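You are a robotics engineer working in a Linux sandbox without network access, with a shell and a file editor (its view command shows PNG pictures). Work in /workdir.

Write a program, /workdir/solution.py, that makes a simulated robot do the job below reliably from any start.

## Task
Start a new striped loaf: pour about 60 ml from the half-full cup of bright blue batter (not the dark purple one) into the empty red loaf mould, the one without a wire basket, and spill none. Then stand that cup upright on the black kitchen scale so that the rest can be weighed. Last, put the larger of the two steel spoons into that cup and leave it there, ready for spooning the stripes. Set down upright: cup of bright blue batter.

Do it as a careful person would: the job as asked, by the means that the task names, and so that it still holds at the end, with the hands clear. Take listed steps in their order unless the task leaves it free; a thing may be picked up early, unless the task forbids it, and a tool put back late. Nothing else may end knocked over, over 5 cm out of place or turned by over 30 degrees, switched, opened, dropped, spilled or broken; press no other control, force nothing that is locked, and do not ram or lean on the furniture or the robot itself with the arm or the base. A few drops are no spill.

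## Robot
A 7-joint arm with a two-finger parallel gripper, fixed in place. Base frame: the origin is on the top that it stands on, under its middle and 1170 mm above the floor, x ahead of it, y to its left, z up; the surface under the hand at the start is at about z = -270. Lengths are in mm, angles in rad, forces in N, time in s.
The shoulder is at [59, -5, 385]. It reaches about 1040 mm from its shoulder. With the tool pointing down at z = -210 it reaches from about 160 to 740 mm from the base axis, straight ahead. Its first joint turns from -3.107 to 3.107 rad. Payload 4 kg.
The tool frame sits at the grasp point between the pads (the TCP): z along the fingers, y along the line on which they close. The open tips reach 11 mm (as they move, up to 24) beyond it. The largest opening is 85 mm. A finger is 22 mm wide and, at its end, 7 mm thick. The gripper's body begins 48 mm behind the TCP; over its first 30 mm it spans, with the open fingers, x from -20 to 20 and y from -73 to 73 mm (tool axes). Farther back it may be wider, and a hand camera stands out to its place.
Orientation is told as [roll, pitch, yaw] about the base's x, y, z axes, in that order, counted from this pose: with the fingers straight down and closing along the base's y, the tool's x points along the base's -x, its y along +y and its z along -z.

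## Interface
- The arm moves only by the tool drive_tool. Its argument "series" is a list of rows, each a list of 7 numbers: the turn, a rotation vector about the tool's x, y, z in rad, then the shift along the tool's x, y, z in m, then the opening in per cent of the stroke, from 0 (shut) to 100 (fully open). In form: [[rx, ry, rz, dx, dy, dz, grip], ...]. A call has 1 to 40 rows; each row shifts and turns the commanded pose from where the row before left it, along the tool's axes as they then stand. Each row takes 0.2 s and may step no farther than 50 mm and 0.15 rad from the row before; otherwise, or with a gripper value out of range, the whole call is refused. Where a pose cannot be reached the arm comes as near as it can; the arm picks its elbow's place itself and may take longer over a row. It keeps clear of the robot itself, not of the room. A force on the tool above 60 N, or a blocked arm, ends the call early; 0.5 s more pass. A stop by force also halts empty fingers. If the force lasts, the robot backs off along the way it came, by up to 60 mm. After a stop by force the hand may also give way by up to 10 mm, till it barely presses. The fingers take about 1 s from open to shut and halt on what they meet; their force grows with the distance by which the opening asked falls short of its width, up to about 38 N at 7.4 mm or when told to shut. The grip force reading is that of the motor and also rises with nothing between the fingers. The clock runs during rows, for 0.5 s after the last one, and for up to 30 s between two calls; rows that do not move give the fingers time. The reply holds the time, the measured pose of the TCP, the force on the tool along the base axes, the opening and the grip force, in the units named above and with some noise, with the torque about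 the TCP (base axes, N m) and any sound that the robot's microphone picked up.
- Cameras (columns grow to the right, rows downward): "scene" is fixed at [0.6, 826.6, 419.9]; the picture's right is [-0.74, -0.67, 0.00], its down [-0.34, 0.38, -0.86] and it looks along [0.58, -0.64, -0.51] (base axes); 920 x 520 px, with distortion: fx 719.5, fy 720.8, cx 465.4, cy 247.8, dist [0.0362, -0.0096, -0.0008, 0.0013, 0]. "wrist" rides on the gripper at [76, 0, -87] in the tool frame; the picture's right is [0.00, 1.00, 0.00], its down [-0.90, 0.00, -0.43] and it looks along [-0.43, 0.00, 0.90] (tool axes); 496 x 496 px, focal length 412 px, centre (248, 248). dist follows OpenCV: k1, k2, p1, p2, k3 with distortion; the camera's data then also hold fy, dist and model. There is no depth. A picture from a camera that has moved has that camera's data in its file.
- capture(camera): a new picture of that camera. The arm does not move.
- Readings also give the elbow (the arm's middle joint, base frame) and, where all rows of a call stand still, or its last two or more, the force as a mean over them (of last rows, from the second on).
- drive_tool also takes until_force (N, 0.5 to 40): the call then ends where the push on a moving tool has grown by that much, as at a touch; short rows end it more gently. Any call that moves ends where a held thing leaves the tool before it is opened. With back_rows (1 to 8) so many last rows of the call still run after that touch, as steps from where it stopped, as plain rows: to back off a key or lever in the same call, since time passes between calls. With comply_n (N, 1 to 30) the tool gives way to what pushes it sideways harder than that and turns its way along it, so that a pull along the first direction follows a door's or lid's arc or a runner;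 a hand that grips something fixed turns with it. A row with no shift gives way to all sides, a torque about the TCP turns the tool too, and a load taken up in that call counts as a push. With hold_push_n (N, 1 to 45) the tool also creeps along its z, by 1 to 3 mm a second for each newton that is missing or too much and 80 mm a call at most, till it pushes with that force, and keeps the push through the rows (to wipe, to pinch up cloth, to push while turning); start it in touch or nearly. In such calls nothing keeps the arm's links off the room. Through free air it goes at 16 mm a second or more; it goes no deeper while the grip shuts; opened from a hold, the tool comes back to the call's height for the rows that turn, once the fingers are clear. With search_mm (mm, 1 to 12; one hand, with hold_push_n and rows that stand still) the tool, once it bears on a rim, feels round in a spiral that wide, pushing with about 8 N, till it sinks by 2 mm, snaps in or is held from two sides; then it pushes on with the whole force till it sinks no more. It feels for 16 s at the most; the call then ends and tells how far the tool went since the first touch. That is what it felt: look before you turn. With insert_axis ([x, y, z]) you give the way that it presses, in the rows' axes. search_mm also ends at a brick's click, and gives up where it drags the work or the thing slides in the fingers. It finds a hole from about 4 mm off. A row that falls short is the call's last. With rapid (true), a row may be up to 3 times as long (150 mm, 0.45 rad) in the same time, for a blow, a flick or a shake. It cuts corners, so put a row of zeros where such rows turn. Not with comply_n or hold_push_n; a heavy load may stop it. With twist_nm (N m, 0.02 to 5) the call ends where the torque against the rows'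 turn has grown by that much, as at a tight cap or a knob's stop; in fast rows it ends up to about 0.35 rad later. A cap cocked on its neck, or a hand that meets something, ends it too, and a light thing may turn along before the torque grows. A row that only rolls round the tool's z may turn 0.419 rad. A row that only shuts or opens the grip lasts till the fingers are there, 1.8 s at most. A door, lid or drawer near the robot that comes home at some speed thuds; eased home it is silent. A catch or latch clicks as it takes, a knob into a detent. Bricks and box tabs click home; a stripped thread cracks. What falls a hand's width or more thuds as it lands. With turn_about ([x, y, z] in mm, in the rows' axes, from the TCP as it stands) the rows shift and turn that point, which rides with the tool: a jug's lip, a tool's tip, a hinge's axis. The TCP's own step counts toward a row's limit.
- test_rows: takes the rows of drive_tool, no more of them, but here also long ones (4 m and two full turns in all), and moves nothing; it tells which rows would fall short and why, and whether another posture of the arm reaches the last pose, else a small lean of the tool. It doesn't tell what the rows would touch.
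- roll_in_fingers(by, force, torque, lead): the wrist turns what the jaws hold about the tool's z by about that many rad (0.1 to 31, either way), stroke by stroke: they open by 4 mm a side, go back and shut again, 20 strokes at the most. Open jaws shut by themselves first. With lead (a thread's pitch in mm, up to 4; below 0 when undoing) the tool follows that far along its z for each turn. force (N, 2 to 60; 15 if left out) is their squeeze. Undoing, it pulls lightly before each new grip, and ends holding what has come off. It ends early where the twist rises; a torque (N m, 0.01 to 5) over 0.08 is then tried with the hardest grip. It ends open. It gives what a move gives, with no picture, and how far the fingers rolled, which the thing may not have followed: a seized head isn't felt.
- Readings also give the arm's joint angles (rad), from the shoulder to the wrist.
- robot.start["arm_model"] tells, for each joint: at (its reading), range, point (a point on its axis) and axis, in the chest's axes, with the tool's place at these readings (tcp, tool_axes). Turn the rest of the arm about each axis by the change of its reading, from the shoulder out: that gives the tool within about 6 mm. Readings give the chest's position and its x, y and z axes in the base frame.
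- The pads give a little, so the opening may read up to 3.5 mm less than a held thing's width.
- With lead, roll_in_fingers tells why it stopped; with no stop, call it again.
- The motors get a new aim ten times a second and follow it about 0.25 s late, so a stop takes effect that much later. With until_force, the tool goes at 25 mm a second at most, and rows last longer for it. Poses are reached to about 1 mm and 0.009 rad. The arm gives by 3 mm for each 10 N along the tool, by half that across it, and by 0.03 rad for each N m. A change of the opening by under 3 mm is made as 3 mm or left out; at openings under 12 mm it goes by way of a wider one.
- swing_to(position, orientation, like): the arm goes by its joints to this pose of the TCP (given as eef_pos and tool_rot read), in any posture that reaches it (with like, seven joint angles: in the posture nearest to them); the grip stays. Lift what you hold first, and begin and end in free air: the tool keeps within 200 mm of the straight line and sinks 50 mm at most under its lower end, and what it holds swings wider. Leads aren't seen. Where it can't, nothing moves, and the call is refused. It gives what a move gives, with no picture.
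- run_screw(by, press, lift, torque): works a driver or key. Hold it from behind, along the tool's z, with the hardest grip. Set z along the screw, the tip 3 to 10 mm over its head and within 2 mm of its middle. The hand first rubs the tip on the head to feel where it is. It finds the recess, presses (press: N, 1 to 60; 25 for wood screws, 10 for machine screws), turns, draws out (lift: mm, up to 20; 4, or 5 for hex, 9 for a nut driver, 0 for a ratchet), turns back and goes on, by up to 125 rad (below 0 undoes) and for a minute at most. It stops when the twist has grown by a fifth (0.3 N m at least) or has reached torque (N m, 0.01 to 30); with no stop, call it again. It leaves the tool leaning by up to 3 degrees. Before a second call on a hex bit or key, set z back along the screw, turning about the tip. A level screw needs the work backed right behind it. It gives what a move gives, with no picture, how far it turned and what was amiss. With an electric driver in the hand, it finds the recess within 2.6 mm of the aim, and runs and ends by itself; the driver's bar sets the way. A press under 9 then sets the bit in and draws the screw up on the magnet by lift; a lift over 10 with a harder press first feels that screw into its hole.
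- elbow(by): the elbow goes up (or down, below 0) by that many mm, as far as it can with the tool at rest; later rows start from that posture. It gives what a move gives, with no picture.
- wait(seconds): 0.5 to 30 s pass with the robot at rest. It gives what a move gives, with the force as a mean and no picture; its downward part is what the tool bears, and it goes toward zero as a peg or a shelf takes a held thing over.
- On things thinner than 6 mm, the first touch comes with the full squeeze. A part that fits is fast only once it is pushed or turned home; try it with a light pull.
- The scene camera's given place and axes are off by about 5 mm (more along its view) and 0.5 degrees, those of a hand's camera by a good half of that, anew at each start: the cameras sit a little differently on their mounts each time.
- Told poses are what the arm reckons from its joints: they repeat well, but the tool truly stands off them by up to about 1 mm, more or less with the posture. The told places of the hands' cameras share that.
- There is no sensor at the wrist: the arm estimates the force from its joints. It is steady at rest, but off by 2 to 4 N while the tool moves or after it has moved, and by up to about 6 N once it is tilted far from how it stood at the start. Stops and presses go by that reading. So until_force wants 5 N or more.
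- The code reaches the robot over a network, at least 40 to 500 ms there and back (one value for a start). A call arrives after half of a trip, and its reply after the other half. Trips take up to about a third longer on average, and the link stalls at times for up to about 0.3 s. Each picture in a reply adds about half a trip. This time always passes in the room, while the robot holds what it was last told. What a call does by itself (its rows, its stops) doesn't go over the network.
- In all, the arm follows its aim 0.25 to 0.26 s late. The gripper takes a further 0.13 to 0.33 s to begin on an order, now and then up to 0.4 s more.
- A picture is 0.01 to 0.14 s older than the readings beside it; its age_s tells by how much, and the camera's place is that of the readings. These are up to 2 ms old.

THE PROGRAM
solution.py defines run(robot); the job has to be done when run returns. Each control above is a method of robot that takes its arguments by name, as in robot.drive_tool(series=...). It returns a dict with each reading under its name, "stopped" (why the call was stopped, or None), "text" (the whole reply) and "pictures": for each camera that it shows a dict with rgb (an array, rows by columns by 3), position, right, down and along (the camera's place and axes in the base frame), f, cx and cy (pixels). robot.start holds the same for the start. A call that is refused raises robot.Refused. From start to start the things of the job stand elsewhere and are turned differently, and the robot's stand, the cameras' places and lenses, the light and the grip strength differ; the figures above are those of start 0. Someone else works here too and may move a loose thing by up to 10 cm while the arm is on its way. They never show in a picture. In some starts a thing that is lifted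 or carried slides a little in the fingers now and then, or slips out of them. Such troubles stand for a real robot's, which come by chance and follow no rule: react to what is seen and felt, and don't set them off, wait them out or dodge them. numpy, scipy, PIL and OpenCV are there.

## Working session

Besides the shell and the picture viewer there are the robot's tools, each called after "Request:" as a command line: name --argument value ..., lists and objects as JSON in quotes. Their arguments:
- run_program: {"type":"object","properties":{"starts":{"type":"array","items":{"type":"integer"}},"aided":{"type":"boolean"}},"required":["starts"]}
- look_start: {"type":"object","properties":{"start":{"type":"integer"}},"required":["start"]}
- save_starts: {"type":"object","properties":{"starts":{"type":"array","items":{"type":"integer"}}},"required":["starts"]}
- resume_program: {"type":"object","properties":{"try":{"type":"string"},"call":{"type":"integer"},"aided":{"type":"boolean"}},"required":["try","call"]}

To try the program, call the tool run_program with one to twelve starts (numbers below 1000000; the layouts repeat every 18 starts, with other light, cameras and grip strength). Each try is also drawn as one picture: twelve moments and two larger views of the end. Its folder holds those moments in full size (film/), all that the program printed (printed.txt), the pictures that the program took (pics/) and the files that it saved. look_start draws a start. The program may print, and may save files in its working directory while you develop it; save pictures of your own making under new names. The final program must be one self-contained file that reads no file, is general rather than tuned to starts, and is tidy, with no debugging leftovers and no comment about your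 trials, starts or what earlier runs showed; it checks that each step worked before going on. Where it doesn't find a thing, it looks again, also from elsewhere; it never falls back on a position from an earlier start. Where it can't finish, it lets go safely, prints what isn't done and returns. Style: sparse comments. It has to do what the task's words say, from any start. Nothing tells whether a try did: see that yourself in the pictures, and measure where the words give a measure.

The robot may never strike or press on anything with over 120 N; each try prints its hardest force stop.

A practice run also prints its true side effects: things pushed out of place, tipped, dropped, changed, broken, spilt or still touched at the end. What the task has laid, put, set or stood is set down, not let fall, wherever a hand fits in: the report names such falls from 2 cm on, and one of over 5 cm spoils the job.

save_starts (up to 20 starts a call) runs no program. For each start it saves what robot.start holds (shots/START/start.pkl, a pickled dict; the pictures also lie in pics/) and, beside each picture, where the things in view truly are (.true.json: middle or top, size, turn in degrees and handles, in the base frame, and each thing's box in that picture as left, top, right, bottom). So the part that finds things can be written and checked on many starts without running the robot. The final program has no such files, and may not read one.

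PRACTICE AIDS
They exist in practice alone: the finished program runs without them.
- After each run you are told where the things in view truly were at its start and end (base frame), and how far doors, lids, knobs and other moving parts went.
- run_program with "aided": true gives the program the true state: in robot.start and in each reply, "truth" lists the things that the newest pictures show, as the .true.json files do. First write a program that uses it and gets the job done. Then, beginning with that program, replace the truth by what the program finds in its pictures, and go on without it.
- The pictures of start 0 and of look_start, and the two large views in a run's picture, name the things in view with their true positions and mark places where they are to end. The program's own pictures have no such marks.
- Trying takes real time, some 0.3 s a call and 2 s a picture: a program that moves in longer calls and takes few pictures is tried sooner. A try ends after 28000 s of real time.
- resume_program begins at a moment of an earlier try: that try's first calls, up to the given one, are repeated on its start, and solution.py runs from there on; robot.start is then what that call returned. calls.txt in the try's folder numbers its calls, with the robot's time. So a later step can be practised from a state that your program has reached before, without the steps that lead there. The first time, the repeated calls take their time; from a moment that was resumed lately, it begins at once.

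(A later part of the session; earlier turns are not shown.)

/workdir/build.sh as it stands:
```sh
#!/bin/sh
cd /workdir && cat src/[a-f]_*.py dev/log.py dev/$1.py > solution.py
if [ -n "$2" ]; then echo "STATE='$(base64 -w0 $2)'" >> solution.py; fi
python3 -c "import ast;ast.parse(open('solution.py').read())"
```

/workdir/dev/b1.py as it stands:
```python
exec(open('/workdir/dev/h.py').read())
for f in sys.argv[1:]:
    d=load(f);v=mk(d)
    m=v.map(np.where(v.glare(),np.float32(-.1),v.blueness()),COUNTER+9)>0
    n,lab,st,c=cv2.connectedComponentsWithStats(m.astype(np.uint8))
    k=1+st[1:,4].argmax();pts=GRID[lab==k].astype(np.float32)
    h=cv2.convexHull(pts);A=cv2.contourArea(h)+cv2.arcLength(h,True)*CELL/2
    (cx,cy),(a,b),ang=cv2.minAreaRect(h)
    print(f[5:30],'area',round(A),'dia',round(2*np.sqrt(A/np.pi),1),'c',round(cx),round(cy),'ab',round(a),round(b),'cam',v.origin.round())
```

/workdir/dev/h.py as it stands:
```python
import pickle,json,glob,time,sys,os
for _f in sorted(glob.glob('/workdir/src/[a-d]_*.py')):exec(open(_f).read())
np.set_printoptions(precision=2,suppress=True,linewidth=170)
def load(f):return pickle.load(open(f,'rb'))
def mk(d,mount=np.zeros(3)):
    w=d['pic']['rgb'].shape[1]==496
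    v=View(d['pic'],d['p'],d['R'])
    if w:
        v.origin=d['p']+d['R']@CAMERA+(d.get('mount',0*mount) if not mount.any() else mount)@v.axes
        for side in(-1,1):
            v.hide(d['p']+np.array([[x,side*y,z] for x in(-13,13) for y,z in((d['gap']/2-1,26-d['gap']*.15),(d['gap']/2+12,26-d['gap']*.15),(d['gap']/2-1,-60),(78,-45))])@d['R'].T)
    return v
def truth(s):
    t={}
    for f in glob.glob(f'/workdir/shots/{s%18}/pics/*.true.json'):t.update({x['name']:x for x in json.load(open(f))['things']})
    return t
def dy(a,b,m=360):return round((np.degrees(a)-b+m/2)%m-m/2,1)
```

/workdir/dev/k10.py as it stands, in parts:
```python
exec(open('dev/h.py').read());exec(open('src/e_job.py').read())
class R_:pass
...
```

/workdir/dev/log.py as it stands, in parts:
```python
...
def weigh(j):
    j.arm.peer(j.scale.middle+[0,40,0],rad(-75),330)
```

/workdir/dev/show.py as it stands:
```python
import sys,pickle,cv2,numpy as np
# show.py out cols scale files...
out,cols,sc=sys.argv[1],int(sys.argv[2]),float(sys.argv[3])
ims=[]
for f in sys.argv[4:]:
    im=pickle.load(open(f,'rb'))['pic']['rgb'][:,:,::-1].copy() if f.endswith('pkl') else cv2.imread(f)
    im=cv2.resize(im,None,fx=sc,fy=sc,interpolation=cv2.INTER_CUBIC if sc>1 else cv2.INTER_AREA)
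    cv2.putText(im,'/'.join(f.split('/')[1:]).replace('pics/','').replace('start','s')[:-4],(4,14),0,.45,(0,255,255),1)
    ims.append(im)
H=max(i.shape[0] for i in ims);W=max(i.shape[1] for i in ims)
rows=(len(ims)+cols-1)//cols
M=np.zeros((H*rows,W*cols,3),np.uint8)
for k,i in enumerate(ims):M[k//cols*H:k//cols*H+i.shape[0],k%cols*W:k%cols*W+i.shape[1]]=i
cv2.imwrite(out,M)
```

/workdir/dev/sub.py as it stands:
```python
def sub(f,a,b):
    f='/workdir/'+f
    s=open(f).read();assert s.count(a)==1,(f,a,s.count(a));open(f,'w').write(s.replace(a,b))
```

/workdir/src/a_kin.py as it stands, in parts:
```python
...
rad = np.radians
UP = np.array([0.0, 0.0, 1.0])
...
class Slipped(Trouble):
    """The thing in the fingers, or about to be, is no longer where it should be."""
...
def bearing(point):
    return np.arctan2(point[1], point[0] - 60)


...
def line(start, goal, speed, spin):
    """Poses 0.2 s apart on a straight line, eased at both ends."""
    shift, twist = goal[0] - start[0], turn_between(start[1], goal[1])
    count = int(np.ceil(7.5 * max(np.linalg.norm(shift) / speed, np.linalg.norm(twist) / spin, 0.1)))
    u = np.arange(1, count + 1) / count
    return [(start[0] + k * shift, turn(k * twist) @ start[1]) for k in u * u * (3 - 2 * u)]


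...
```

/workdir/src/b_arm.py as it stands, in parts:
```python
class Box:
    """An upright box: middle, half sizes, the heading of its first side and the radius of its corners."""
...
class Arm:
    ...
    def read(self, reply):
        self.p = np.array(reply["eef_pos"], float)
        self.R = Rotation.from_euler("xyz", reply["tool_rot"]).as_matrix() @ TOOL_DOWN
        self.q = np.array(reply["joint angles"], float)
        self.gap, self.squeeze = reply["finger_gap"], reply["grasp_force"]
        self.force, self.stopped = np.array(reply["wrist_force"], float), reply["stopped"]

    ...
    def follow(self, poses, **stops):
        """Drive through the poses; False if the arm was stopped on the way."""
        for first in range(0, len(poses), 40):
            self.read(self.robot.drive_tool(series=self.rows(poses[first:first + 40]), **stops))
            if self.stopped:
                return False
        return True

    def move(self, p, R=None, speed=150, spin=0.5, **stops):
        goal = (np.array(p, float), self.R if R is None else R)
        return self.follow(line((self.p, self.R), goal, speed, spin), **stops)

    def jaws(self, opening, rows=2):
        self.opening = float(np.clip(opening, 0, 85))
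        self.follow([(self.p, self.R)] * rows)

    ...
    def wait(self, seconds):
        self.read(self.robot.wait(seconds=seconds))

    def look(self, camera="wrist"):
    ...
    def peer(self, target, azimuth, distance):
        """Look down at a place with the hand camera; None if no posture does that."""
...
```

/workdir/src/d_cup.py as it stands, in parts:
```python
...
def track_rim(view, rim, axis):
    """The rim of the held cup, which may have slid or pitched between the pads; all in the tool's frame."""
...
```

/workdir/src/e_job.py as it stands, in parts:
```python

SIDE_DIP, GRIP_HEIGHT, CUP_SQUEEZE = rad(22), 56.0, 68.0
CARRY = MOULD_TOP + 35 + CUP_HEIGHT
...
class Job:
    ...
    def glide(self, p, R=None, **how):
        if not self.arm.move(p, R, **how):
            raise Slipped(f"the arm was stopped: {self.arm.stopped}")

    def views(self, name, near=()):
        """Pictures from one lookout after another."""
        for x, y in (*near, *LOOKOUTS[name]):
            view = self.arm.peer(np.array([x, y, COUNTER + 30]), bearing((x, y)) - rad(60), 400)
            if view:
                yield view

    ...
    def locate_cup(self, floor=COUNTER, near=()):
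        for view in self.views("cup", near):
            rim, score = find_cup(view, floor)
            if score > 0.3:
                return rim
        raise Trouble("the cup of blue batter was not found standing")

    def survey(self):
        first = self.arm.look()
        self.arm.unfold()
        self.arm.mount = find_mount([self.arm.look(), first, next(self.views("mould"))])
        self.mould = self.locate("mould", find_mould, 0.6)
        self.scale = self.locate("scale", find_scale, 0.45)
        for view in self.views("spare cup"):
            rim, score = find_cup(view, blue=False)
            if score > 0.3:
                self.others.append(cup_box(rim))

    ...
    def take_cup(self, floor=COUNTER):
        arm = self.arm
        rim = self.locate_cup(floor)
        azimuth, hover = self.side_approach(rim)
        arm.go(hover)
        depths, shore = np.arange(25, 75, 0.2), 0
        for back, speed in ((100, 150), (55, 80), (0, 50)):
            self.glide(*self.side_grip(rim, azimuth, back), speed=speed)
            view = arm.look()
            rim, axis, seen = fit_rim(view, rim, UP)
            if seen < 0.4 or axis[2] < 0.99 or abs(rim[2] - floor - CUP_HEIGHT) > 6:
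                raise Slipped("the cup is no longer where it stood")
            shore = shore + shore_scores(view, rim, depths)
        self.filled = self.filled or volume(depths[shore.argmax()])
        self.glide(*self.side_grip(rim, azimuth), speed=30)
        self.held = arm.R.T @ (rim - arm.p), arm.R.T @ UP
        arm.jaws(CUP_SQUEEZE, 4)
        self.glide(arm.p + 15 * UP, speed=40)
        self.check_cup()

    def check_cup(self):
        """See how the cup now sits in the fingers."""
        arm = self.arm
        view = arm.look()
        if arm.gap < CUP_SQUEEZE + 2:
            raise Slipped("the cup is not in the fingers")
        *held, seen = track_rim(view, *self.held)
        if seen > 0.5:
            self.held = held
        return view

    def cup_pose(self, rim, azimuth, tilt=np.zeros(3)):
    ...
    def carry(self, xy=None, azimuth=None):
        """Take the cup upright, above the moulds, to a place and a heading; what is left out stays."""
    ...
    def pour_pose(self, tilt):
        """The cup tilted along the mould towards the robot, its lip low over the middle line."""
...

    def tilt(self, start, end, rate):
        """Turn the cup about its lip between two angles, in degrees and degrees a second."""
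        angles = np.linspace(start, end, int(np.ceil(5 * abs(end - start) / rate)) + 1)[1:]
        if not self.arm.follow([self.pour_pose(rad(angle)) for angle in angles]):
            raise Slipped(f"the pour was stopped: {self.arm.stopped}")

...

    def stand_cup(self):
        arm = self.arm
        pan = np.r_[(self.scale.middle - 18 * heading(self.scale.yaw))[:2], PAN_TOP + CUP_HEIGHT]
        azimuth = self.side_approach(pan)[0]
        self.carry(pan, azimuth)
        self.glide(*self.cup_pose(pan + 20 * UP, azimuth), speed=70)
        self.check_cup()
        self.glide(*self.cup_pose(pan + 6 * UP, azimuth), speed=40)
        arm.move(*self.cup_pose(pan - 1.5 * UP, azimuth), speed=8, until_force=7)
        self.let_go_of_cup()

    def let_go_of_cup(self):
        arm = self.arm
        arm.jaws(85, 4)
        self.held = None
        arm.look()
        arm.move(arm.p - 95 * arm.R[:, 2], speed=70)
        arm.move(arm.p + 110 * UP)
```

View /tmp/m.png

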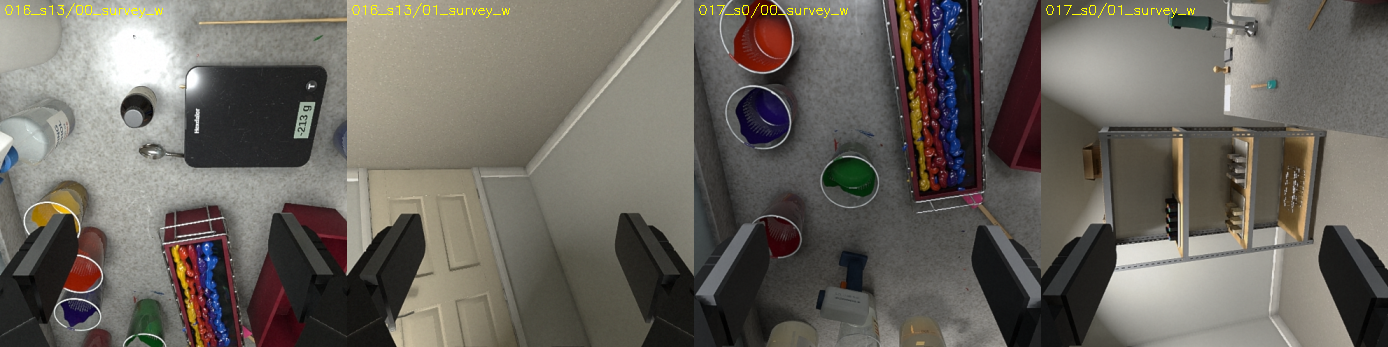

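```bash
cd /workdir && python3 - <<'E'
exec(open('dev/sub.py').read())
sub('src/e_job.py','first, next(self.views("mould"))])','first])')
sub('src/e_job.py','SIDE_DIP, GRIP_HEIGHT, CUP_SQUEEZE = rad(22), 56.0, 68.0','SIDE_DIP, GRIP_HEIGHT = rad(22), 56.0')
sub('src/e_job.py','''        arm.jaws(CUP_SQUEEZE, 4)
        self.glide(arm.p + 15 * UP, speed=40)
        self.check_cup()
''','''        arm.jaws(72, 4)
        self.check_cup()
        self.glide(arm.p + 15 * UP, speed=40)
        self.check_cup()
''')
sub('src/e_job.py','''        """See how the cup now sits in the fingers."""
        arm = self.arm
        view = arm.look()
        if arm.gap < CUP_SQUEEZE + 2:
            raise Slipped("the cup is not in the fingers")
        *held, seen = track_rim(view, *self.held)
        if seen > 0.5:
            self.held = held
        return view
''','''        """Keep a gentle hold of the cup and see how it now sits in the fingers; gives its tilt in degrees."""
        arm = self.arm
        while arm.squeeze < 10 and arm.opening > 62:
            arm.jaws(arm.opening - 3.1, 3)
        if arm.gap < arm.opening + 1:
            raise Slipped("the cup is not in the fingers")
        *held, seen = track_rim(arm.look(), *self.held)
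        if seen > 0.5:
            self.held = held
        return np.degrees(np.arccos(arm.R[2] @ self.held[1]))
''')
s=open('src/e_job.py').read()
a=s.index('    def tilt(self');b=s.index('    def stand_cup')
s=s[:a]+'''    def tilt(self, angle, rate):
        """Turn the cup about its lip to an angle, in degrees and degrees a second."""
        arm, start = self.arm, self.check_cup()
        angles = np.linspace(start, angle, int(np.ceil(5 * abs(angle - start) / rate)) + 1)
        first, *poses = (self.pour_pose(rad(angle)) for angle in angles)
        if not arm.follow(line((arm.p, arm.R), first, 60, 0.25) + poses):
            raise Slipped(f"the pour was stopped: {arm.stopped}")

    def pour(self):
        arm = self.arm
        p, R = self.pour_pose(0)
        self.carry()
        self.carry(p + R @ self.held[0], bearing(p) - rad(30))
        self.carry(azimuth=np.arctan2(R[1, 2], R[0, 2]))
        final = FINAL
        for angle, rate in ((72, 12), (final - 5, 5), (final, 3)):
            self.tilt(angle, rate)
        arm.wait(2.5)
        reached = self.check_cup()
        if reached < final - 0.8:
            self.tilt(final, 3)
            arm.wait(2.5)
        print('reached', reached)
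        self.tilt(0, 18)
        arm.wait(5)
        self.carry(azimuth=bearing(p) - rad(35))
        self.check_cup()

'''+s[b:]
open('src/e_job.py','w').write(s)
sub('src/e_job.py','''        arm.look()
        arm.move(arm.p - 95''','''        arm.move(arm.p - 95''')
sub('src/e_job.py','if score > 0.3:\n                self.others','if score > 0.2:\n                self.others')
E
cat > dev/e12.py <<'E'
FINAL=93
def run(robot):
    j=Job(robot);arm=j.arm;j.survey();j.take_cup();print('V0',round(j.filled,1))
    real=j.mould
    j.mould=Box([min(real.middle[0],700)-30,real.middle[1]+122,real.middle[2]],real.half,0.0)
    B=j.mould.middle+[-50,0,-40]
    j.pour()
    j.mould=real
    j.stand_cup();weigh(j)
    arm.peer(B,bearing(B)-rad(50),300)
    for n in('spoon',):
        for v,_ in zip(j.views(n),range(1)):pass
E
./build.sh e12
```

```text
(no output)
```

Request:
run_program --starts '[1,2,4,6,7,9,11,14]' --aided true

```text
start 1: the program ran to its end; ended at 151 s after 74 calls; force stops 0; side effects: spilled 64 ml or g; something was spilt; picture: runs/019_start1/film.png
truly, at the start (base frame, mm): cup of blue batter middle [450.0, 420.0, -220.0], turned 180.0 degrees; empty loaf mould middle [700.0, 420.0, -222.0], turned 180.0 degrees; kitchen scale pan top [370.0, 232.0, -251.0], turned 180.0 degrees; spoon middle [460.0, 571.0, -261.0], turned -88.0 degrees; empty mixing cup middle [125.0, 330.0, -220.0], turned 180.0 degrees; microwave door middle [-34.0, 192.0, -129.0], turned to 0.0 degrees (shut 0.0, open 100.0); kitchen scale tare button middle [315.0, 336.0, -251.0], slid to -0.0 (shut 0.0, open 2.0); swirl stick middle [225.0, 270.0, -267.0], turned -89.0 degrees; sponge middle [-40.0, 345.0, -254.0]
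truly, at the end (base frame, mm): cup of blue batter middle [369.0, 239.0, -201.0], turned 135.0 degrees; empty loaf mould middle [700.0, 420.0, -222.0], turned 180.0 degrees; spoon middle [460.0, 571.0, -261.0], turned -88.0 degrees; kitchen scale tare button middle [315.0, 336.0, -251.0], slid to -0.0 (shut 0.0, open 2.0); empty mixing cup middle [125.0, 330.0, -220.0], turned 180.0 degrees; swirl stick middle [225.0, 270.0, -267.0], turned -89.0 degrees; kitchen scale middle [370.0, 250.0, -260.0], turned 180.0 degrees
truly, parts that move: microwave door turns from 0 (shut) to 100 (open) degrees: 0 at the start, 0 to 0 on the way, 0 at the end; kitchen scale tare button slides from 0 (shut) to 2 (open) mm: -0 at the start, -0 to -0 on the way, -0 at the end; alcohol spray trigger turns from 0 (shut) to 20 (open) degrees: -0 at the start, -0 to -0 on the way, -0 at the end
V0 212.5
reached 92.78189435294578

start 2: the program ran to its end; ended at 135 s after 71 calls; force stops 0; side effects: spilled 58 ml or g; something was spilt; picture: runs/019_start2/film.png
truly, at the start (base frame, mm): cup of blue batter middle [500.0, 370.0, -220.0], turned 180.0 degrees; empty loaf mould middle [746.0, 334.0, -222.0], turned 171.0 degrees; kitchen scale pan top [420.0, 182.0, -251.0], turned 180.0 degrees; spoon middle [655.0, 520.0, -261.0], turned 16.0 degrees; rainbow soap loaf middle [750.0, 134.0, -218.0]; wire basket middle [752.0, 135.0, -213.0], turned -169.0 degrees; loaf mould middle [750.0, 135.0, -217.0], turned -169.0 degrees; cup of green batter middle [880.0, 10.0, -220.0], turned 180.0 degrees; cup of orange batter middle [675.0, -100.0, -220.0], turned 170.0 degrees; cup of purple batter middle [780.0, -115.0, -220.0], turned -165.0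 degrees
truly, at the end (base frame, mm): cup of blue batter middle [422.0, 185.0, -201.0], turned 143.0 degrees; empty loaf mould middle [746.0, 334.0, -222.0], turned 171.0 degrees; spoon middle [655.0, 520.0, -261.0], turned 16.0 degrees; kitchen scale tare button middle [365.0, 286.0, -251.0], slid to -0.0 (shut 0.0, open 2.0); empty mixing cup middle [175.0, 280.0, -220.0], turned 180.0 degrees; swirl stick middle [275.0, 220.0, -267.0], turned -89.0 degrees; kitchen scale middle [420.0, 200.0, -260.0], turned 180.0 degrees
truly, parts that move: alcohol spray trigger turns from 0 (shut) to 20 (open) degrees: -0 at the start, -0 to -0 on the way, -0 at the end; kitchen scale tare button slides from 0 (shut) to 2 (open) mm: -0 at the start, -0 to -0 on the way, -0 at the end; microwave door turns from 0 (shut) to 100 (open) degrees: 0 at the start, 0 to 0 on the way, 0 at the end; microwave turntable turns from 0 (shut) to 90 (open) degrees: 0 at the start, 0 to 0 on the way, 0 at the end
V0 214.4
reached 92.98316815575068

start 4: the program ran to its end; ended at 151 s after 76 calls; force stops 0; side effects: spilled 66 ml or g; something was spilt; picture: runs/019_start4/film.png
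truly, at the start (base frame, mm): cup of blue batter middle [481.0, 382.0, -220.0], turned -28.0 degrees; empty loaf mould middle [723.0, 317.0, -222.0], turned 8.0 degrees; kitchen scale pan top [420.0, 182.0, -251.0], turned 180.0 degrees; spoon middle [589.0, 546.0, -261.0], turned -13.0 degrees; lid middle [390.0, 20.0, -161.0], turned 170.0 degrees; alcohol spray trigger middle [454.0, -150.0, -90.0], turned to -0.0 degrees (shut 0.0, open 20.0); bottle of patchouli oil middle [390.0, 20.0, -213.0], turned 170.0 degrees; alcohol spray middle [428.0, -135.0, -158.0], turned 150.0 degrees; teaspoon middle [485.0, 79.0, -263.0], turned -99.0 degrees; rainbow soap loaf middle [750.0, 134.0, -218.0]; wire basket middle [752.0, 135.0, -213.0], turned -169.0 degrees; loaf mould middle [750.0, 135.0, -217.0], turned -169.0 degrees; cup of yellow batter middle [570.0, -125.0, -220.0], turned -175.0 degrees
truly, at the end (base frame, mm): cup of blue batter middle [424.0, 184.0, -201.0], turned -78.0 degrees; empty loaf mould middle [723.0, 317.0, -222.0], turned 8.0 degrees; kitchen scale pan top [420.0, 182.0, -251.0], turned 180.0 degrees; spoon middle [589.0, 546.0, -261.0], turned -13.0 degrees; kitchen scale tare button middle [365.0, 286.0, -251.0], slid to -0.0 (shut 0.0, open 2.0); empty mixing cup middle [175.0, 280.0, -220.0], turned 180.0 degrees; swirl stick middle [275.0, 220.0, -267.0], turned -89.0 degrees; kitchen scale middle [420.0, 200.0, -260.0], turned 180.0 degrees
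truly, parts that move: alcohol spray trigger turns from 0 (shut) to 20 (open) degrees: -0 at the start, -0 to -0 on the way, -0 at the end; kitchen scale tare button slides from 0 (shut) to 2 (open) mm: -0 at the start, -0 to -0 on the way, -0 at the end; microwave door turns from 0 (shut) to 100 (open) degrees: 0 at the start, 0 to 0 on the way, 0 at the end
V0 217.2
reached 93.14928448867937

start 6: the program ran to its end; ended at 172 s after 73 calls; force stops 0; side effects: spilled 55 ml or g; something was spilt; picture: runs/019_start6/film.png
truly, at the start (base frame, mm): cup of blue batter middle [469.0, 373.0, -220.0], turned 88.0 degrees; empty loaf mould middle [750.0, 370.0, -222.0], turned 180.0 degrees; kitchen scale pan top [420.0, 182.0, -251.0], turned 180.0 degrees; spoon middle [586.0, 508.0, -261.0], turned 160.0 degrees; empty mixing cup middle [175.0, 280.0, -220.0], turned 180.0 degrees; soap trimming middle [-31.0, 447.0, -266.0], turned -155.0 degrees
truly, at the end (base frame, mm): cup of blue batter middle [419.0, 186.0, -201.0], turned 33.0 degrees; empty loaf mould middle [750.0, 370.0, -222.0], turned 180.0 degrees; spoon middle [586.0, 508.0, -261.0], turned 160.0 degrees; kitchen scale tare button middle [365.0, 286.0, -251.0], slid to -0.0 (shut 0.0, open 2.0); empty mixing cup middle [175.0, 280.0, -220.0], turned 180.0 degrees; swirl stick middle [275.0, 220.0, -267.0], turned -89.0 degrees; kitchen scale middle [420.0, 200.0, -260.0], turned 180.0 degrees
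truly, parts that move: kitchen scale tare button slides from 0 (shut) to 2 (open) mm: -0 at the start, -0 to -0 on the way, -0 at the end; microwave door turns from 0 (shut) to 100 (open) degrees: 0 at the start, 0 to 0 on the way, 0 at the end; microwave turntable turns from 0 (shut) to 90 (open) degrees: 0 at the start, 0 to 0 on the way, 0 at the end; top right drawer unit drawer slides from 0 (shut) to 475 (open) mm: 0 at the start, 0 to 0 on the way, 0 at the end; alcohol spray trigger turns from 0 (shut) to 20 (open) degrees: -0 at the start, -0 to -0 on the way, -0 at the end
V0 213.4
reached 92.8147335164896

start 7: the program ran to its end; ended at 148 s after 72 calls; force stops 0; side effects: spilled 70 ml or g; something was spilt; picture: runs/019_start7/film.png
truly, at the start (base frame, mm): cup of blue batter middle [371.0, 372.0, -220.0], turned -91.0 degrees; empty loaf mould middle [688.0, 372.0, -222.0], turned -5.0 degrees; kitchen scale pan top [370.0, 182.0, -251.0], turned 180.0 degrees; spoon middle [454.0, 527.0, -261.0], turned -118.0 degrees
truly, at the end (base frame, mm): cup of blue batter middle [366.0, 188.0, -201.0], turned -124.0 degrees; empty loaf mould middle [688.0, 372.0, -222.0], turned -5.0 degrees; kitchen scale pan top [370.0, 182.0, -251.0], turned 180.0 degrees; spoon middle [454.0, 527.0, -261.0], turned -118.0 degrees; kitchen scale tare button middle [315.0, 286.0, -251.0], slid to -0.0 (shut 0.0, open 2.0); empty mixing cup middle [125.0, 280.0, -220.0], turned 180.0 degrees; swirl stick middle [225.0, 220.0, -267.0], turned -89.0 degrees; kitchen scale middle [370.0, 200.0, -260.0], turned 180.0 degrees
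truly, parts that move: kitchen scale tare button slides from 0 (shut) to 2 (open) mm: -0 at the start, -0 to -0 on the way, -0 at the end; microwave door turns from 0 (shut) to 100 (open) degrees: 0 at the start, 0 to 0 on the way, 0 at the end; microwave power dial turns from 0 (shut) to 180 (open) degrees: 180 at the start, 180 to 180 on the way, 180 at the end; microwave timer dial turns from 0 (shut) to 300 (open) degrees: 0 at the start, 0 to 0 on the way, 0 at the end; top right drawer unit drawer slides from 0 (shut) to 475 (open) mm: 0 at the start, 0 to 0 on the way, 0 at the end; alcohol spray trigger turns from 0 (shut) to 20 (open) degrees: -0 at the start, -0 to -0 on the way, -0 at the end
V0 212.5
reached 93.03674714531451

start 9: the program ran to its end; ended at 149 s after 71 calls; force stops 0; side effects: spilled 59 ml or g; something was spilt; picture: runs/019_start9/film.png
truly, at the start (base frame, mm): cup of blue batter middle [500.0, 435.0, -220.0], turned 85.0 degrees; empty loaf mould middle [750.0, 420.0, -222.0], turned 180.0 degrees; kitchen scale pan top [420.0, 232.0, -251.0], turned 180.0 degrees; spoon middle [400.0, 564.0, -261.0], turned 99.0 degrees; lid middle [390.0, 70.0, -161.0], turned 170.0 degrees; kitchen scale tare button middle [365.0, 336.0, -251.0], slid to -0.0 (shut 0.0, open 2.0); kitchen scale middle [420.0, 250.0, -260.0], turned 180.0 degrees; bottle of patchouli oil middle [390.0, 70.0, -213.0], turned 170.0 degrees; swirl stick middle [275.0, 270.0, -267.0], turned -89.0 degrees; empty mixing cup middle [175.0, 330.0, -220.0], turned 180.0 degrees; teaspoon middle [485.0, 130.0, -263.0], turned -99.0 degrees; alcohol spray trigger middle [454.0, -100.0, -90.0], turned to -0.0 degrees (shut 0.0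, open 20.0)
truly, at the end (base frame, mm): cup of blue batter middle [418.0, 234.0, -201.0], turned 46.0 degrees; empty loaf mould middle [750.0, 420.0, -222.0], turned 180.0 degrees; spoon middle [400.0, 564.0, -261.0], turned 99.0 degrees; kitchen scale tare button middle [365.0, 336.0, -251.0], slid to -0.0 (shut 0.0, open 2.0); empty mixing cup middle [175.0, 330.0, -220.0], turned 180.0 degrees; swirl stick middle [275.0, 270.0, -267.0], turned -89.0 degrees; kitchen scale middle [420.0, 250.0, -260.0], turned 180.0 degrees; sponge middle [10.0, 345.0, -254.0]
truly, parts that move: kitchen scale tare button slides from 0 (shut) to 2 (open) mm: -0 at the start, -0 to -0 on the way, -0 at the end; alcohol spray trigger turns from 0 (shut) to 20 (open) degrees: -0 at the start, -0 to -0 on the way, -0 at the end; microwave door turns from 0 (shut) to 100 (open) degrees: 0 at the start, 0 to 0 on the way, 0 at the end; microwave turntable turns from 0 (shut) to 90 (open) degrees: 0 at the start, 0 to 0 on the way, 0 at the end
V0 213.4
reached 93.07453746152336

start 11: the program ran to its end; ended at 163 s after 78 calls; force stops 0; side effects: spilled 42 ml or g; something was spilt; picture: runs/019_start11/film.png
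truly, at the start (base frame, mm): cup of blue batter middle [332.0, 374.0, -220.0], turned -10.0 degrees; empty loaf mould middle [630.0, 331.0, -222.0], turned 171.0 degrees; kitchen scale pan top [370.0, 182.0, -251.0], turned 180.0 degrees; spoon middle [387.0, 516.0, -261.0], turned -1.0 degrees; lid middle [340.0, 20.0, -161.0], turned 170.0 degrees; kitchen scale tare button middle [315.0, 286.0, -251.0], slid to -0.0 (shut 0.0, open 2.0); kitchen scale middle [370.0, 200.0, -260.0], turned 180.0 degrees; bottle of patchouli oil middle [340.0, 20.0, -213.0], turned 170.0 degrees; empty mixing cup middle [125.0, 280.0, -220.0], turned 180.0 degrees; swirl stick middle [225.0, 220.0, -267.0], turned -89.0 degrees; microwave door middle [-34.0, 142.0, -129.0], turned to 0.0 degrees (shut 0.0, open 100.0); alcohol spray trigger middle [404.0, -150.0, -90.0], turned to -0.0 degrees (shut 0.0, open 20.0); teaspoon middle [435.0, 80.0, -263.0], turned -99.0 degrees
truly, at the end (base frame, mm): cup of blue batter middle [370.0, 190.0, -201.0], turned -42.0 degrees; empty loaf mould middle [630.0, 331.0, -222.0], turned 171.0 degrees; spoon middle [387.0, 516.0, -261.0], turned -1.0 degrees; kitchen scale tare button middle [315.0, 286.0, -251.0], slid to -0.0 (shut 0.0, open 2.0); empty mixing cup middle [125.0, 280.0, -220.0], turned 180.0 degrees; swirl stick middle [225.0, 220.0, -267.0], turned -89.0 degrees; kitchen scale middle [370.0, 200.0, -260.0], turned 180.0 degrees
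truly, parts that move: kitchen scale tare button slides from 0 (shut) to 2 (open) mm: -0 at the start, -0 to -0 on the way, -0 at the end; microwave door turns from 0 (shut) to 100 (open) degrees: 0 at the start, 0 to 0 on the way, 0 at the end; alcohol spray trigger turns from 0 (shut) to 20 (open) degrees: -0 at the start, -0 to -0 on the way, -0 at the end; microwave power dial turns from 0 (shut) to 180 (open) degrees: 180 at the start, 180 to 180 on the way, 180 at the end; microwave timer dial turns from 0 (shut) to 300 (open) degrees: 0 at the start, 0 to 0 on the way, 0 at the end; top right drawer unit drawer slides from 0 (shut) to 475 (open) mm: 0 at the start, 0 to 0 on the way, 0 at the end
V0 212.5
reached 93.0720158115933

start 14: the program ran to its end; ended at 154 s after 74 calls; force stops 0; side effects: spilled 64 ml or g; something was spilt; picture: runs/019_start14/film.png
truly, at the start (base frame, mm): cup of blue batter middle [396.0, 384.0, -220.0], turned 46.0 degrees; empty loaf mould middle [750.0, 370.0, -222.0], turned 180.0 degrees; kitchen scale pan top [420.0, 182.0, -251.0], turned 180.0 degrees; spoon middle [513.0, 437.0, -261.0], turned 86.0 degrees; rainbow soap loaf middle [750.0, 134.0, -218.0]; wire basket middle [752.0, 135.0, -213.0], turned -169.0 degrees; loaf mould middle [750.0, 135.0, -217.0], turned -169.0 degrees; cup of green batter middle [880.0, 10.0, -220.0], turned 180.0 degrees; cup of orange batter middle [675.0, -100.0, -220.0], turned 170.0 degrees; cup of purple batter middle [780.0, -115.0, -220.0], turned -165.0 degrees; alcohol spray trigger middle [454.0, -150.0, -90.0], turned to -0.0 degrees (shut 0.0, open 20.0); cup of yellow batter middle [570.0, -125.0, -220.0], turned -175.0 degrees
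truly, at the end (base frame, mm): cup of blue batter middle [420.0, 189.0, -201.0], turned 9.0 degrees; empty loaf mould middle [750.0, 370.0, -222.0], turned 180.0 degrees; spoon middle [513.0, 437.0, -261.0], turned 86.0 degrees; kitchen scale tare button middle [365.0, 286.0, -251.0], slid to -0.0 (shut 0.0, open 2.0); empty mixing cup middle [175.0, 280.0, -220.0], turned 180.0 degrees; swirl stick middle [275.0, 220.0, -267.0], turned -89.0 degrees; kitchen scale middle [420.0, 200.0, -260.0], turned 180.0 degrees
truly, parts that move: alcohol spray trigger turns from 0 (shut) to 20 (open) degrees: -0 at the start, -0 to -0 on the way, -0 at the end; kitchen scale tare button slides from 0 (shut) to 2 (open) mm: -0 at the start, -0 to -0 on the way, -0 at the end; microwave door turns from 0 (shut) to 100 (open) degrees: 0 at the start, 0 to 0 on the way, 0 at the end; microwave timer dial turns from 0 (shut) to 300 (open) degrees: 0 at the start, 0 to 0 on the way, 0 at the end; microwave turntable turns from 0 (shut) to 90 (open) degrees: 0 at the start, 0 to 0 on the way, 0 at the end
V0 211.6
reached 93.31514220956655
```

```bash
cd /workdir
ls runs/019_start11/*.pkl | xargs -n1 basename | tr '\n' ' '; F=""; for s in 11 6 2 9 14 1 4 7; do F="$F $(ls runs/019_start$s/*take_cup_w.pkl | tail -1)"; done; for s in 11 6 2 9 14 1 4 7; do F="$F $(ls runs/019_start$s/*pour.check_cup_w.pkl | head -1)"; done;  python3 dev/show.py /tmp/m.png 4 0.95 $F
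```

```text
00_survey_w.pkl 01_survey_w.pkl 02_survey.locate_w.pkl 03_survey.locate_w.pkl 04_survey.locate_w.pkl 05_survey.locate_w.pkl 06_survey_w.pkl 07_take_cup.locate_cup_w.pkl 08_take_cup_w.pkl 09_take_cup_w.pkl 10_take_cup_w.pkl 11_take_cup.check_cup_w.pkl 12_take_cup.check_cup_w.pkl 13_tilt.check_cup_w.pkl 14_tilt.check_cup_w.pkl 15_tilt.check_cup_w.pkl 16_pour.check_cup_w.pkl 17_tilt.check_cup_w.pkl 18_pour.check_cup_w.pkl 19_stand_cup.check_cup_w.pkl 20_weigh_w.pkl 21_run_w.pkl 22_run_w.pkl 23_run_w.pkl 
```

View /tmp/m.png

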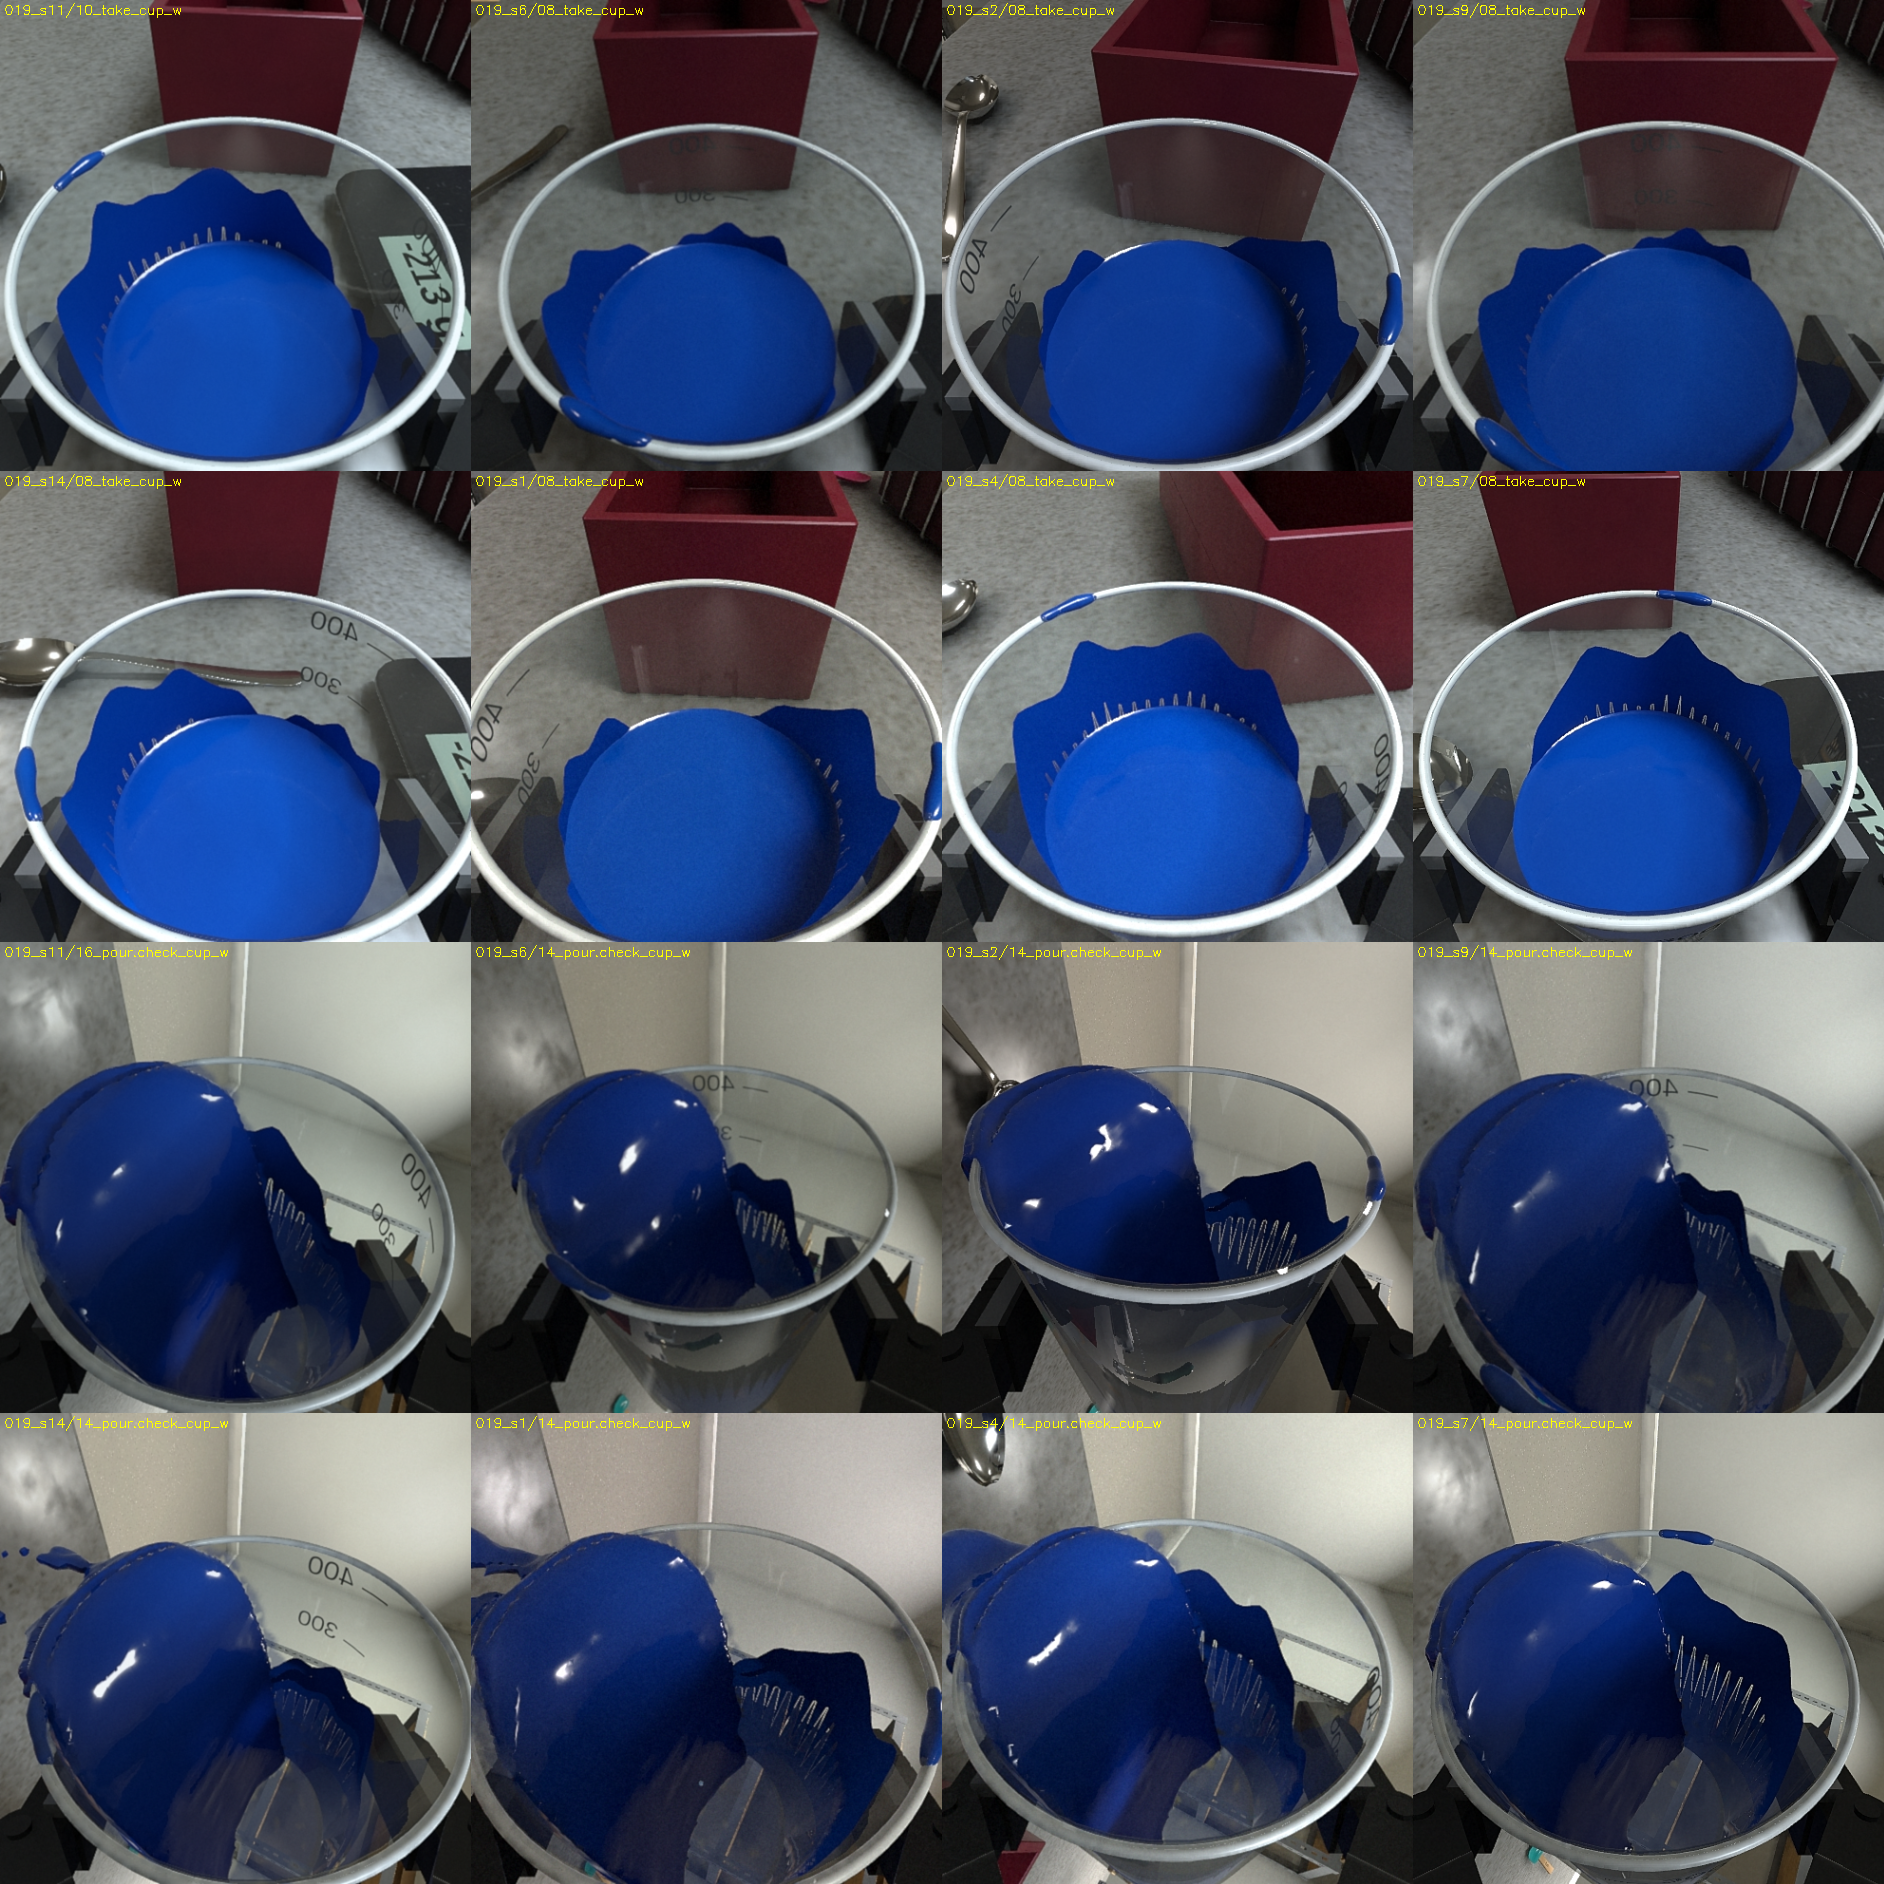

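```bash
cd /workdir && F="";G=""; for s in 11 6 2 9 14 1 4 7; do F="$F $(ls runs/019_start$s/*run_w.pkl | head -1)"; G="$G $(ls runs/019_start$s/*weigh_w.pkl)"; done; python3 dev/b1.py $F; python3 dev/show.py /tmp/m.png 8 0.48 $F $G; for s in 11 6 2 9 14 1 4 7; do echo $s $(grep -E "track_rim" runs/019_start$s/moves.txt | sed -E 's/# track_rim \[ *([0-9.]+) +\S+ +(\S+) *\] \[ *\S+ +\S+ +(\S+) *\] (\S+)/\1,\2,\3,\4/'); grep -E "^[0-9.]+ pour\.(tilt|wait)" runs/019_start$s/moves.txt | awk '{printf "%s(%s) ",$1,$NF}'; echo; done
```

```text
019_start11/21_run_w.pkl area 4300 dia 74.0 c 553 455 ab 70 74 cam [474. 466.  26.]
019_start6/19_run_w.pkl area 4841 dia 78.5 c 622 493 ab 78 75 cam [541. 505.  31.]
019_start2/19_run_w.pkl area 5201 dia 81.4 c 631 462 ab 92 71 cam [542. 471.  25.]
019_start9/19_run_w.pkl area 5137 dia 80.9 c 623 538 ab 80 78 cam [546. 553.  23.]
019_start14/19_run_w.pkl area 5453 dia 83.3 c 623 498 ab 86 74 cam [544. 509.  24.]
019_start1/19_run_w.pkl area 5011 dia 79.9 c 624 544 ab 79 76 cam [542. 551.  20.]
019_start4/19_run_w.pkl area 5409 dia 83.0 c 623 438 ab 82 78 cam [540. 453.  26.]
019_start7/19_run_w.pkl area 5499 dia 83.7 c 611 496 ab 83 78 cam [529. 507.  28.]
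11 40.63,-9.65,-0.4,0.76 40.68,-9.54,-0.4,0.78 42.01,-10.98,-0.41,0.49 39.46,-9.15,-0.35,0.42 41.01,-9.71,-0.35,0.38 45.7,-12.64,-0.33,0.3 46.99,-9.87,-0.28,0.34 41.3,-9.31,-0.43,0.66 47.13,-5.89,-0.31,0.93
89.5(14.8) 96.0(14.8) 100.9(14.7) 104.2(14.7) 114.3(14.3) 120.0(14.4) 
6 40.92,-9.79,-0.39,0.94 40.77,-9.6,-0.39,0.94 44.95,-3.3,-0.32,0.74 45.32,-1.96,-0.29,0.47 47.25,-5.33,-0.24,0.33 44.8,-1.31,-0.3,0.34 44.9,-1.39,-0.3,0.38 45.71,1.63,-0.27,0.79 45.83,1.64,-0.27,0.92
87.3(10.2) 94.3(10.0) 99.6(9.7) 103.0(9.7) 116.5(13.9) 122.4(12.9) 
2 41.36,-10.17,-0.4,0.86 41.33,-10.13,-0.4,0.83 45.73,-3.59,-0.26,0.57 46.73,-0.25,-0.2,0.58 47.19,-0.38,-0.21,0.53 47.,-0.16,-0.21,0.44 47.1,-0.33,-0.21,0.47 46.17,0.96,-0.2,0.78 45.98,0.82,-0.19,0.84
69.2(10.9) 73.7(10.8) 78.2(11.1) 81.2(11.2) 90.9(11.0) 96.5(10.8) 
9 40.79,-10.11,-0.4,0.66 40.84,-10.08,-0.4,0.66 41.73,-10.49,-0.4,0.33 39.07,-9.52,-0.4,0.32 44.13,-11.05,-0.34,0.28 46.35,-11.65,-0.29,0.26 46.23,-11.69,-0.29,0.26 41.39,-11.86,-0.4,0.44 40.66,-10.24,-0.41,0.69
72.6(18.2) 79.1(18.0) 84.0(17.5) 87.2(17.6) 97.8(17.3) 103.5(18.1) 
14 40.62,-9.19,-0.4,0.65 40.83,-9.29,-0.39,0.68 41.68,-9.73,-0.39,0.56 40.23,-9.36,-0.38,0.35 40.,-9.14,-0.39,0.29 43.86,-11.25,-0.33,0.32 44.05,-11.31,-0.33,0.32 40.58,-9.37,-0.4,0.57 40.98,-9.22,-0.4,0.7
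83.8(16.3) 90.3(15.6) 94.8(15.2) 97.9(15.7) 107.6(15.6) 113.2(15.4) 
1 41.55,-10.49,-0.4,0.66 41.61,-10.43,-0.39,0.66 42.28,-10.89,-0.4,0.39 37.1,-9.01,-0.43,0.28 46.26,-7.48,-0.27,0.24 41.85,-10.7,-0.37,0.32 41.65,-10.58,-0.37,0.25 41.16,-10.37,-0.41,0.58 41.46,-10.38,-0.41,0.6
76.9(17.1) 83.2(16.9) 88.2(17.1) 91.3(17.1) 101.3(16.6) 107.0(16.7) 
4 42.2,-9.14,-0.39,0.91 42.08,-9.14,-0.4,0.92 42.81,-9.67,-0.39,0.72 42.73,-9.81,-0.39,0.5 43.94,-11.84,-0.35,0.37 42.56,-9.91,-0.38,0.46 42.69,-9.94,-0.38,0.43 42.11,-9.25,-0.4,0.74 42.13,-9.05,-0.4,0.93
80.5(16.1) 86.8(16.3) 91.6(16.0) 94.7(16.0) 105.3(15.3) 111.0(16.1) 
7 42.14,-9.55,-0.39,0.81 41.92,-9.69,-0.39,0.84 43.36,-10.42,-0.39,0.52 39.58,-9.15,-0.36,0.4 42.21,-10.28,-0.38,0.42 49.47,2.31,-0.14,0.34 44.22,-12.25,-0.32,0.35 41.82,-9.85,-0.41,0.6 41.94,-9.79,-0.4,0.88
76.8(11.8) 83.0(12.0) 88.0(11.9) 91.1(11.7) 101.2(12.4) 106.8(12.3) 
```

View /tmp/m.png

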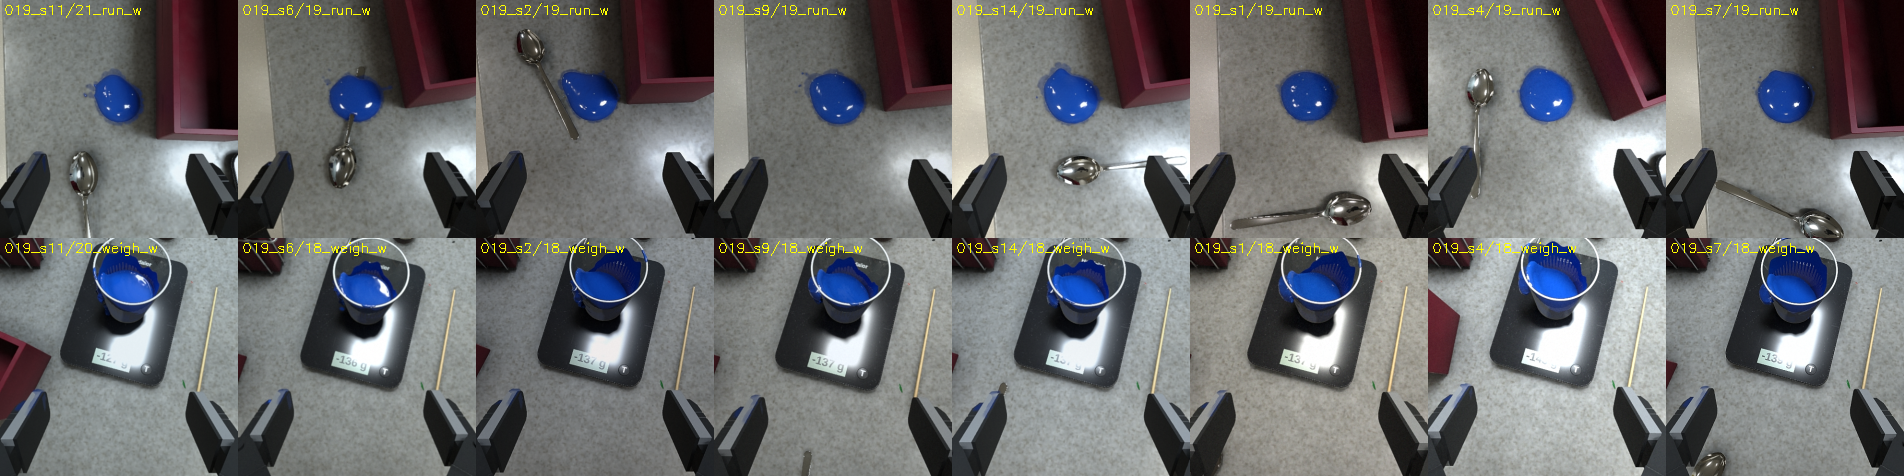

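```bash
cd /workdir && python3 dev/show.py /tmp/m.png 5 0.76 runs/019_start11/1[45689]*.pkl runs/019_start9/1[23467]*.pkl runs/019_start4/1[23467]*.pkl runs/019_start7/1[23467]*.pkl
```

```text
(no output)
```

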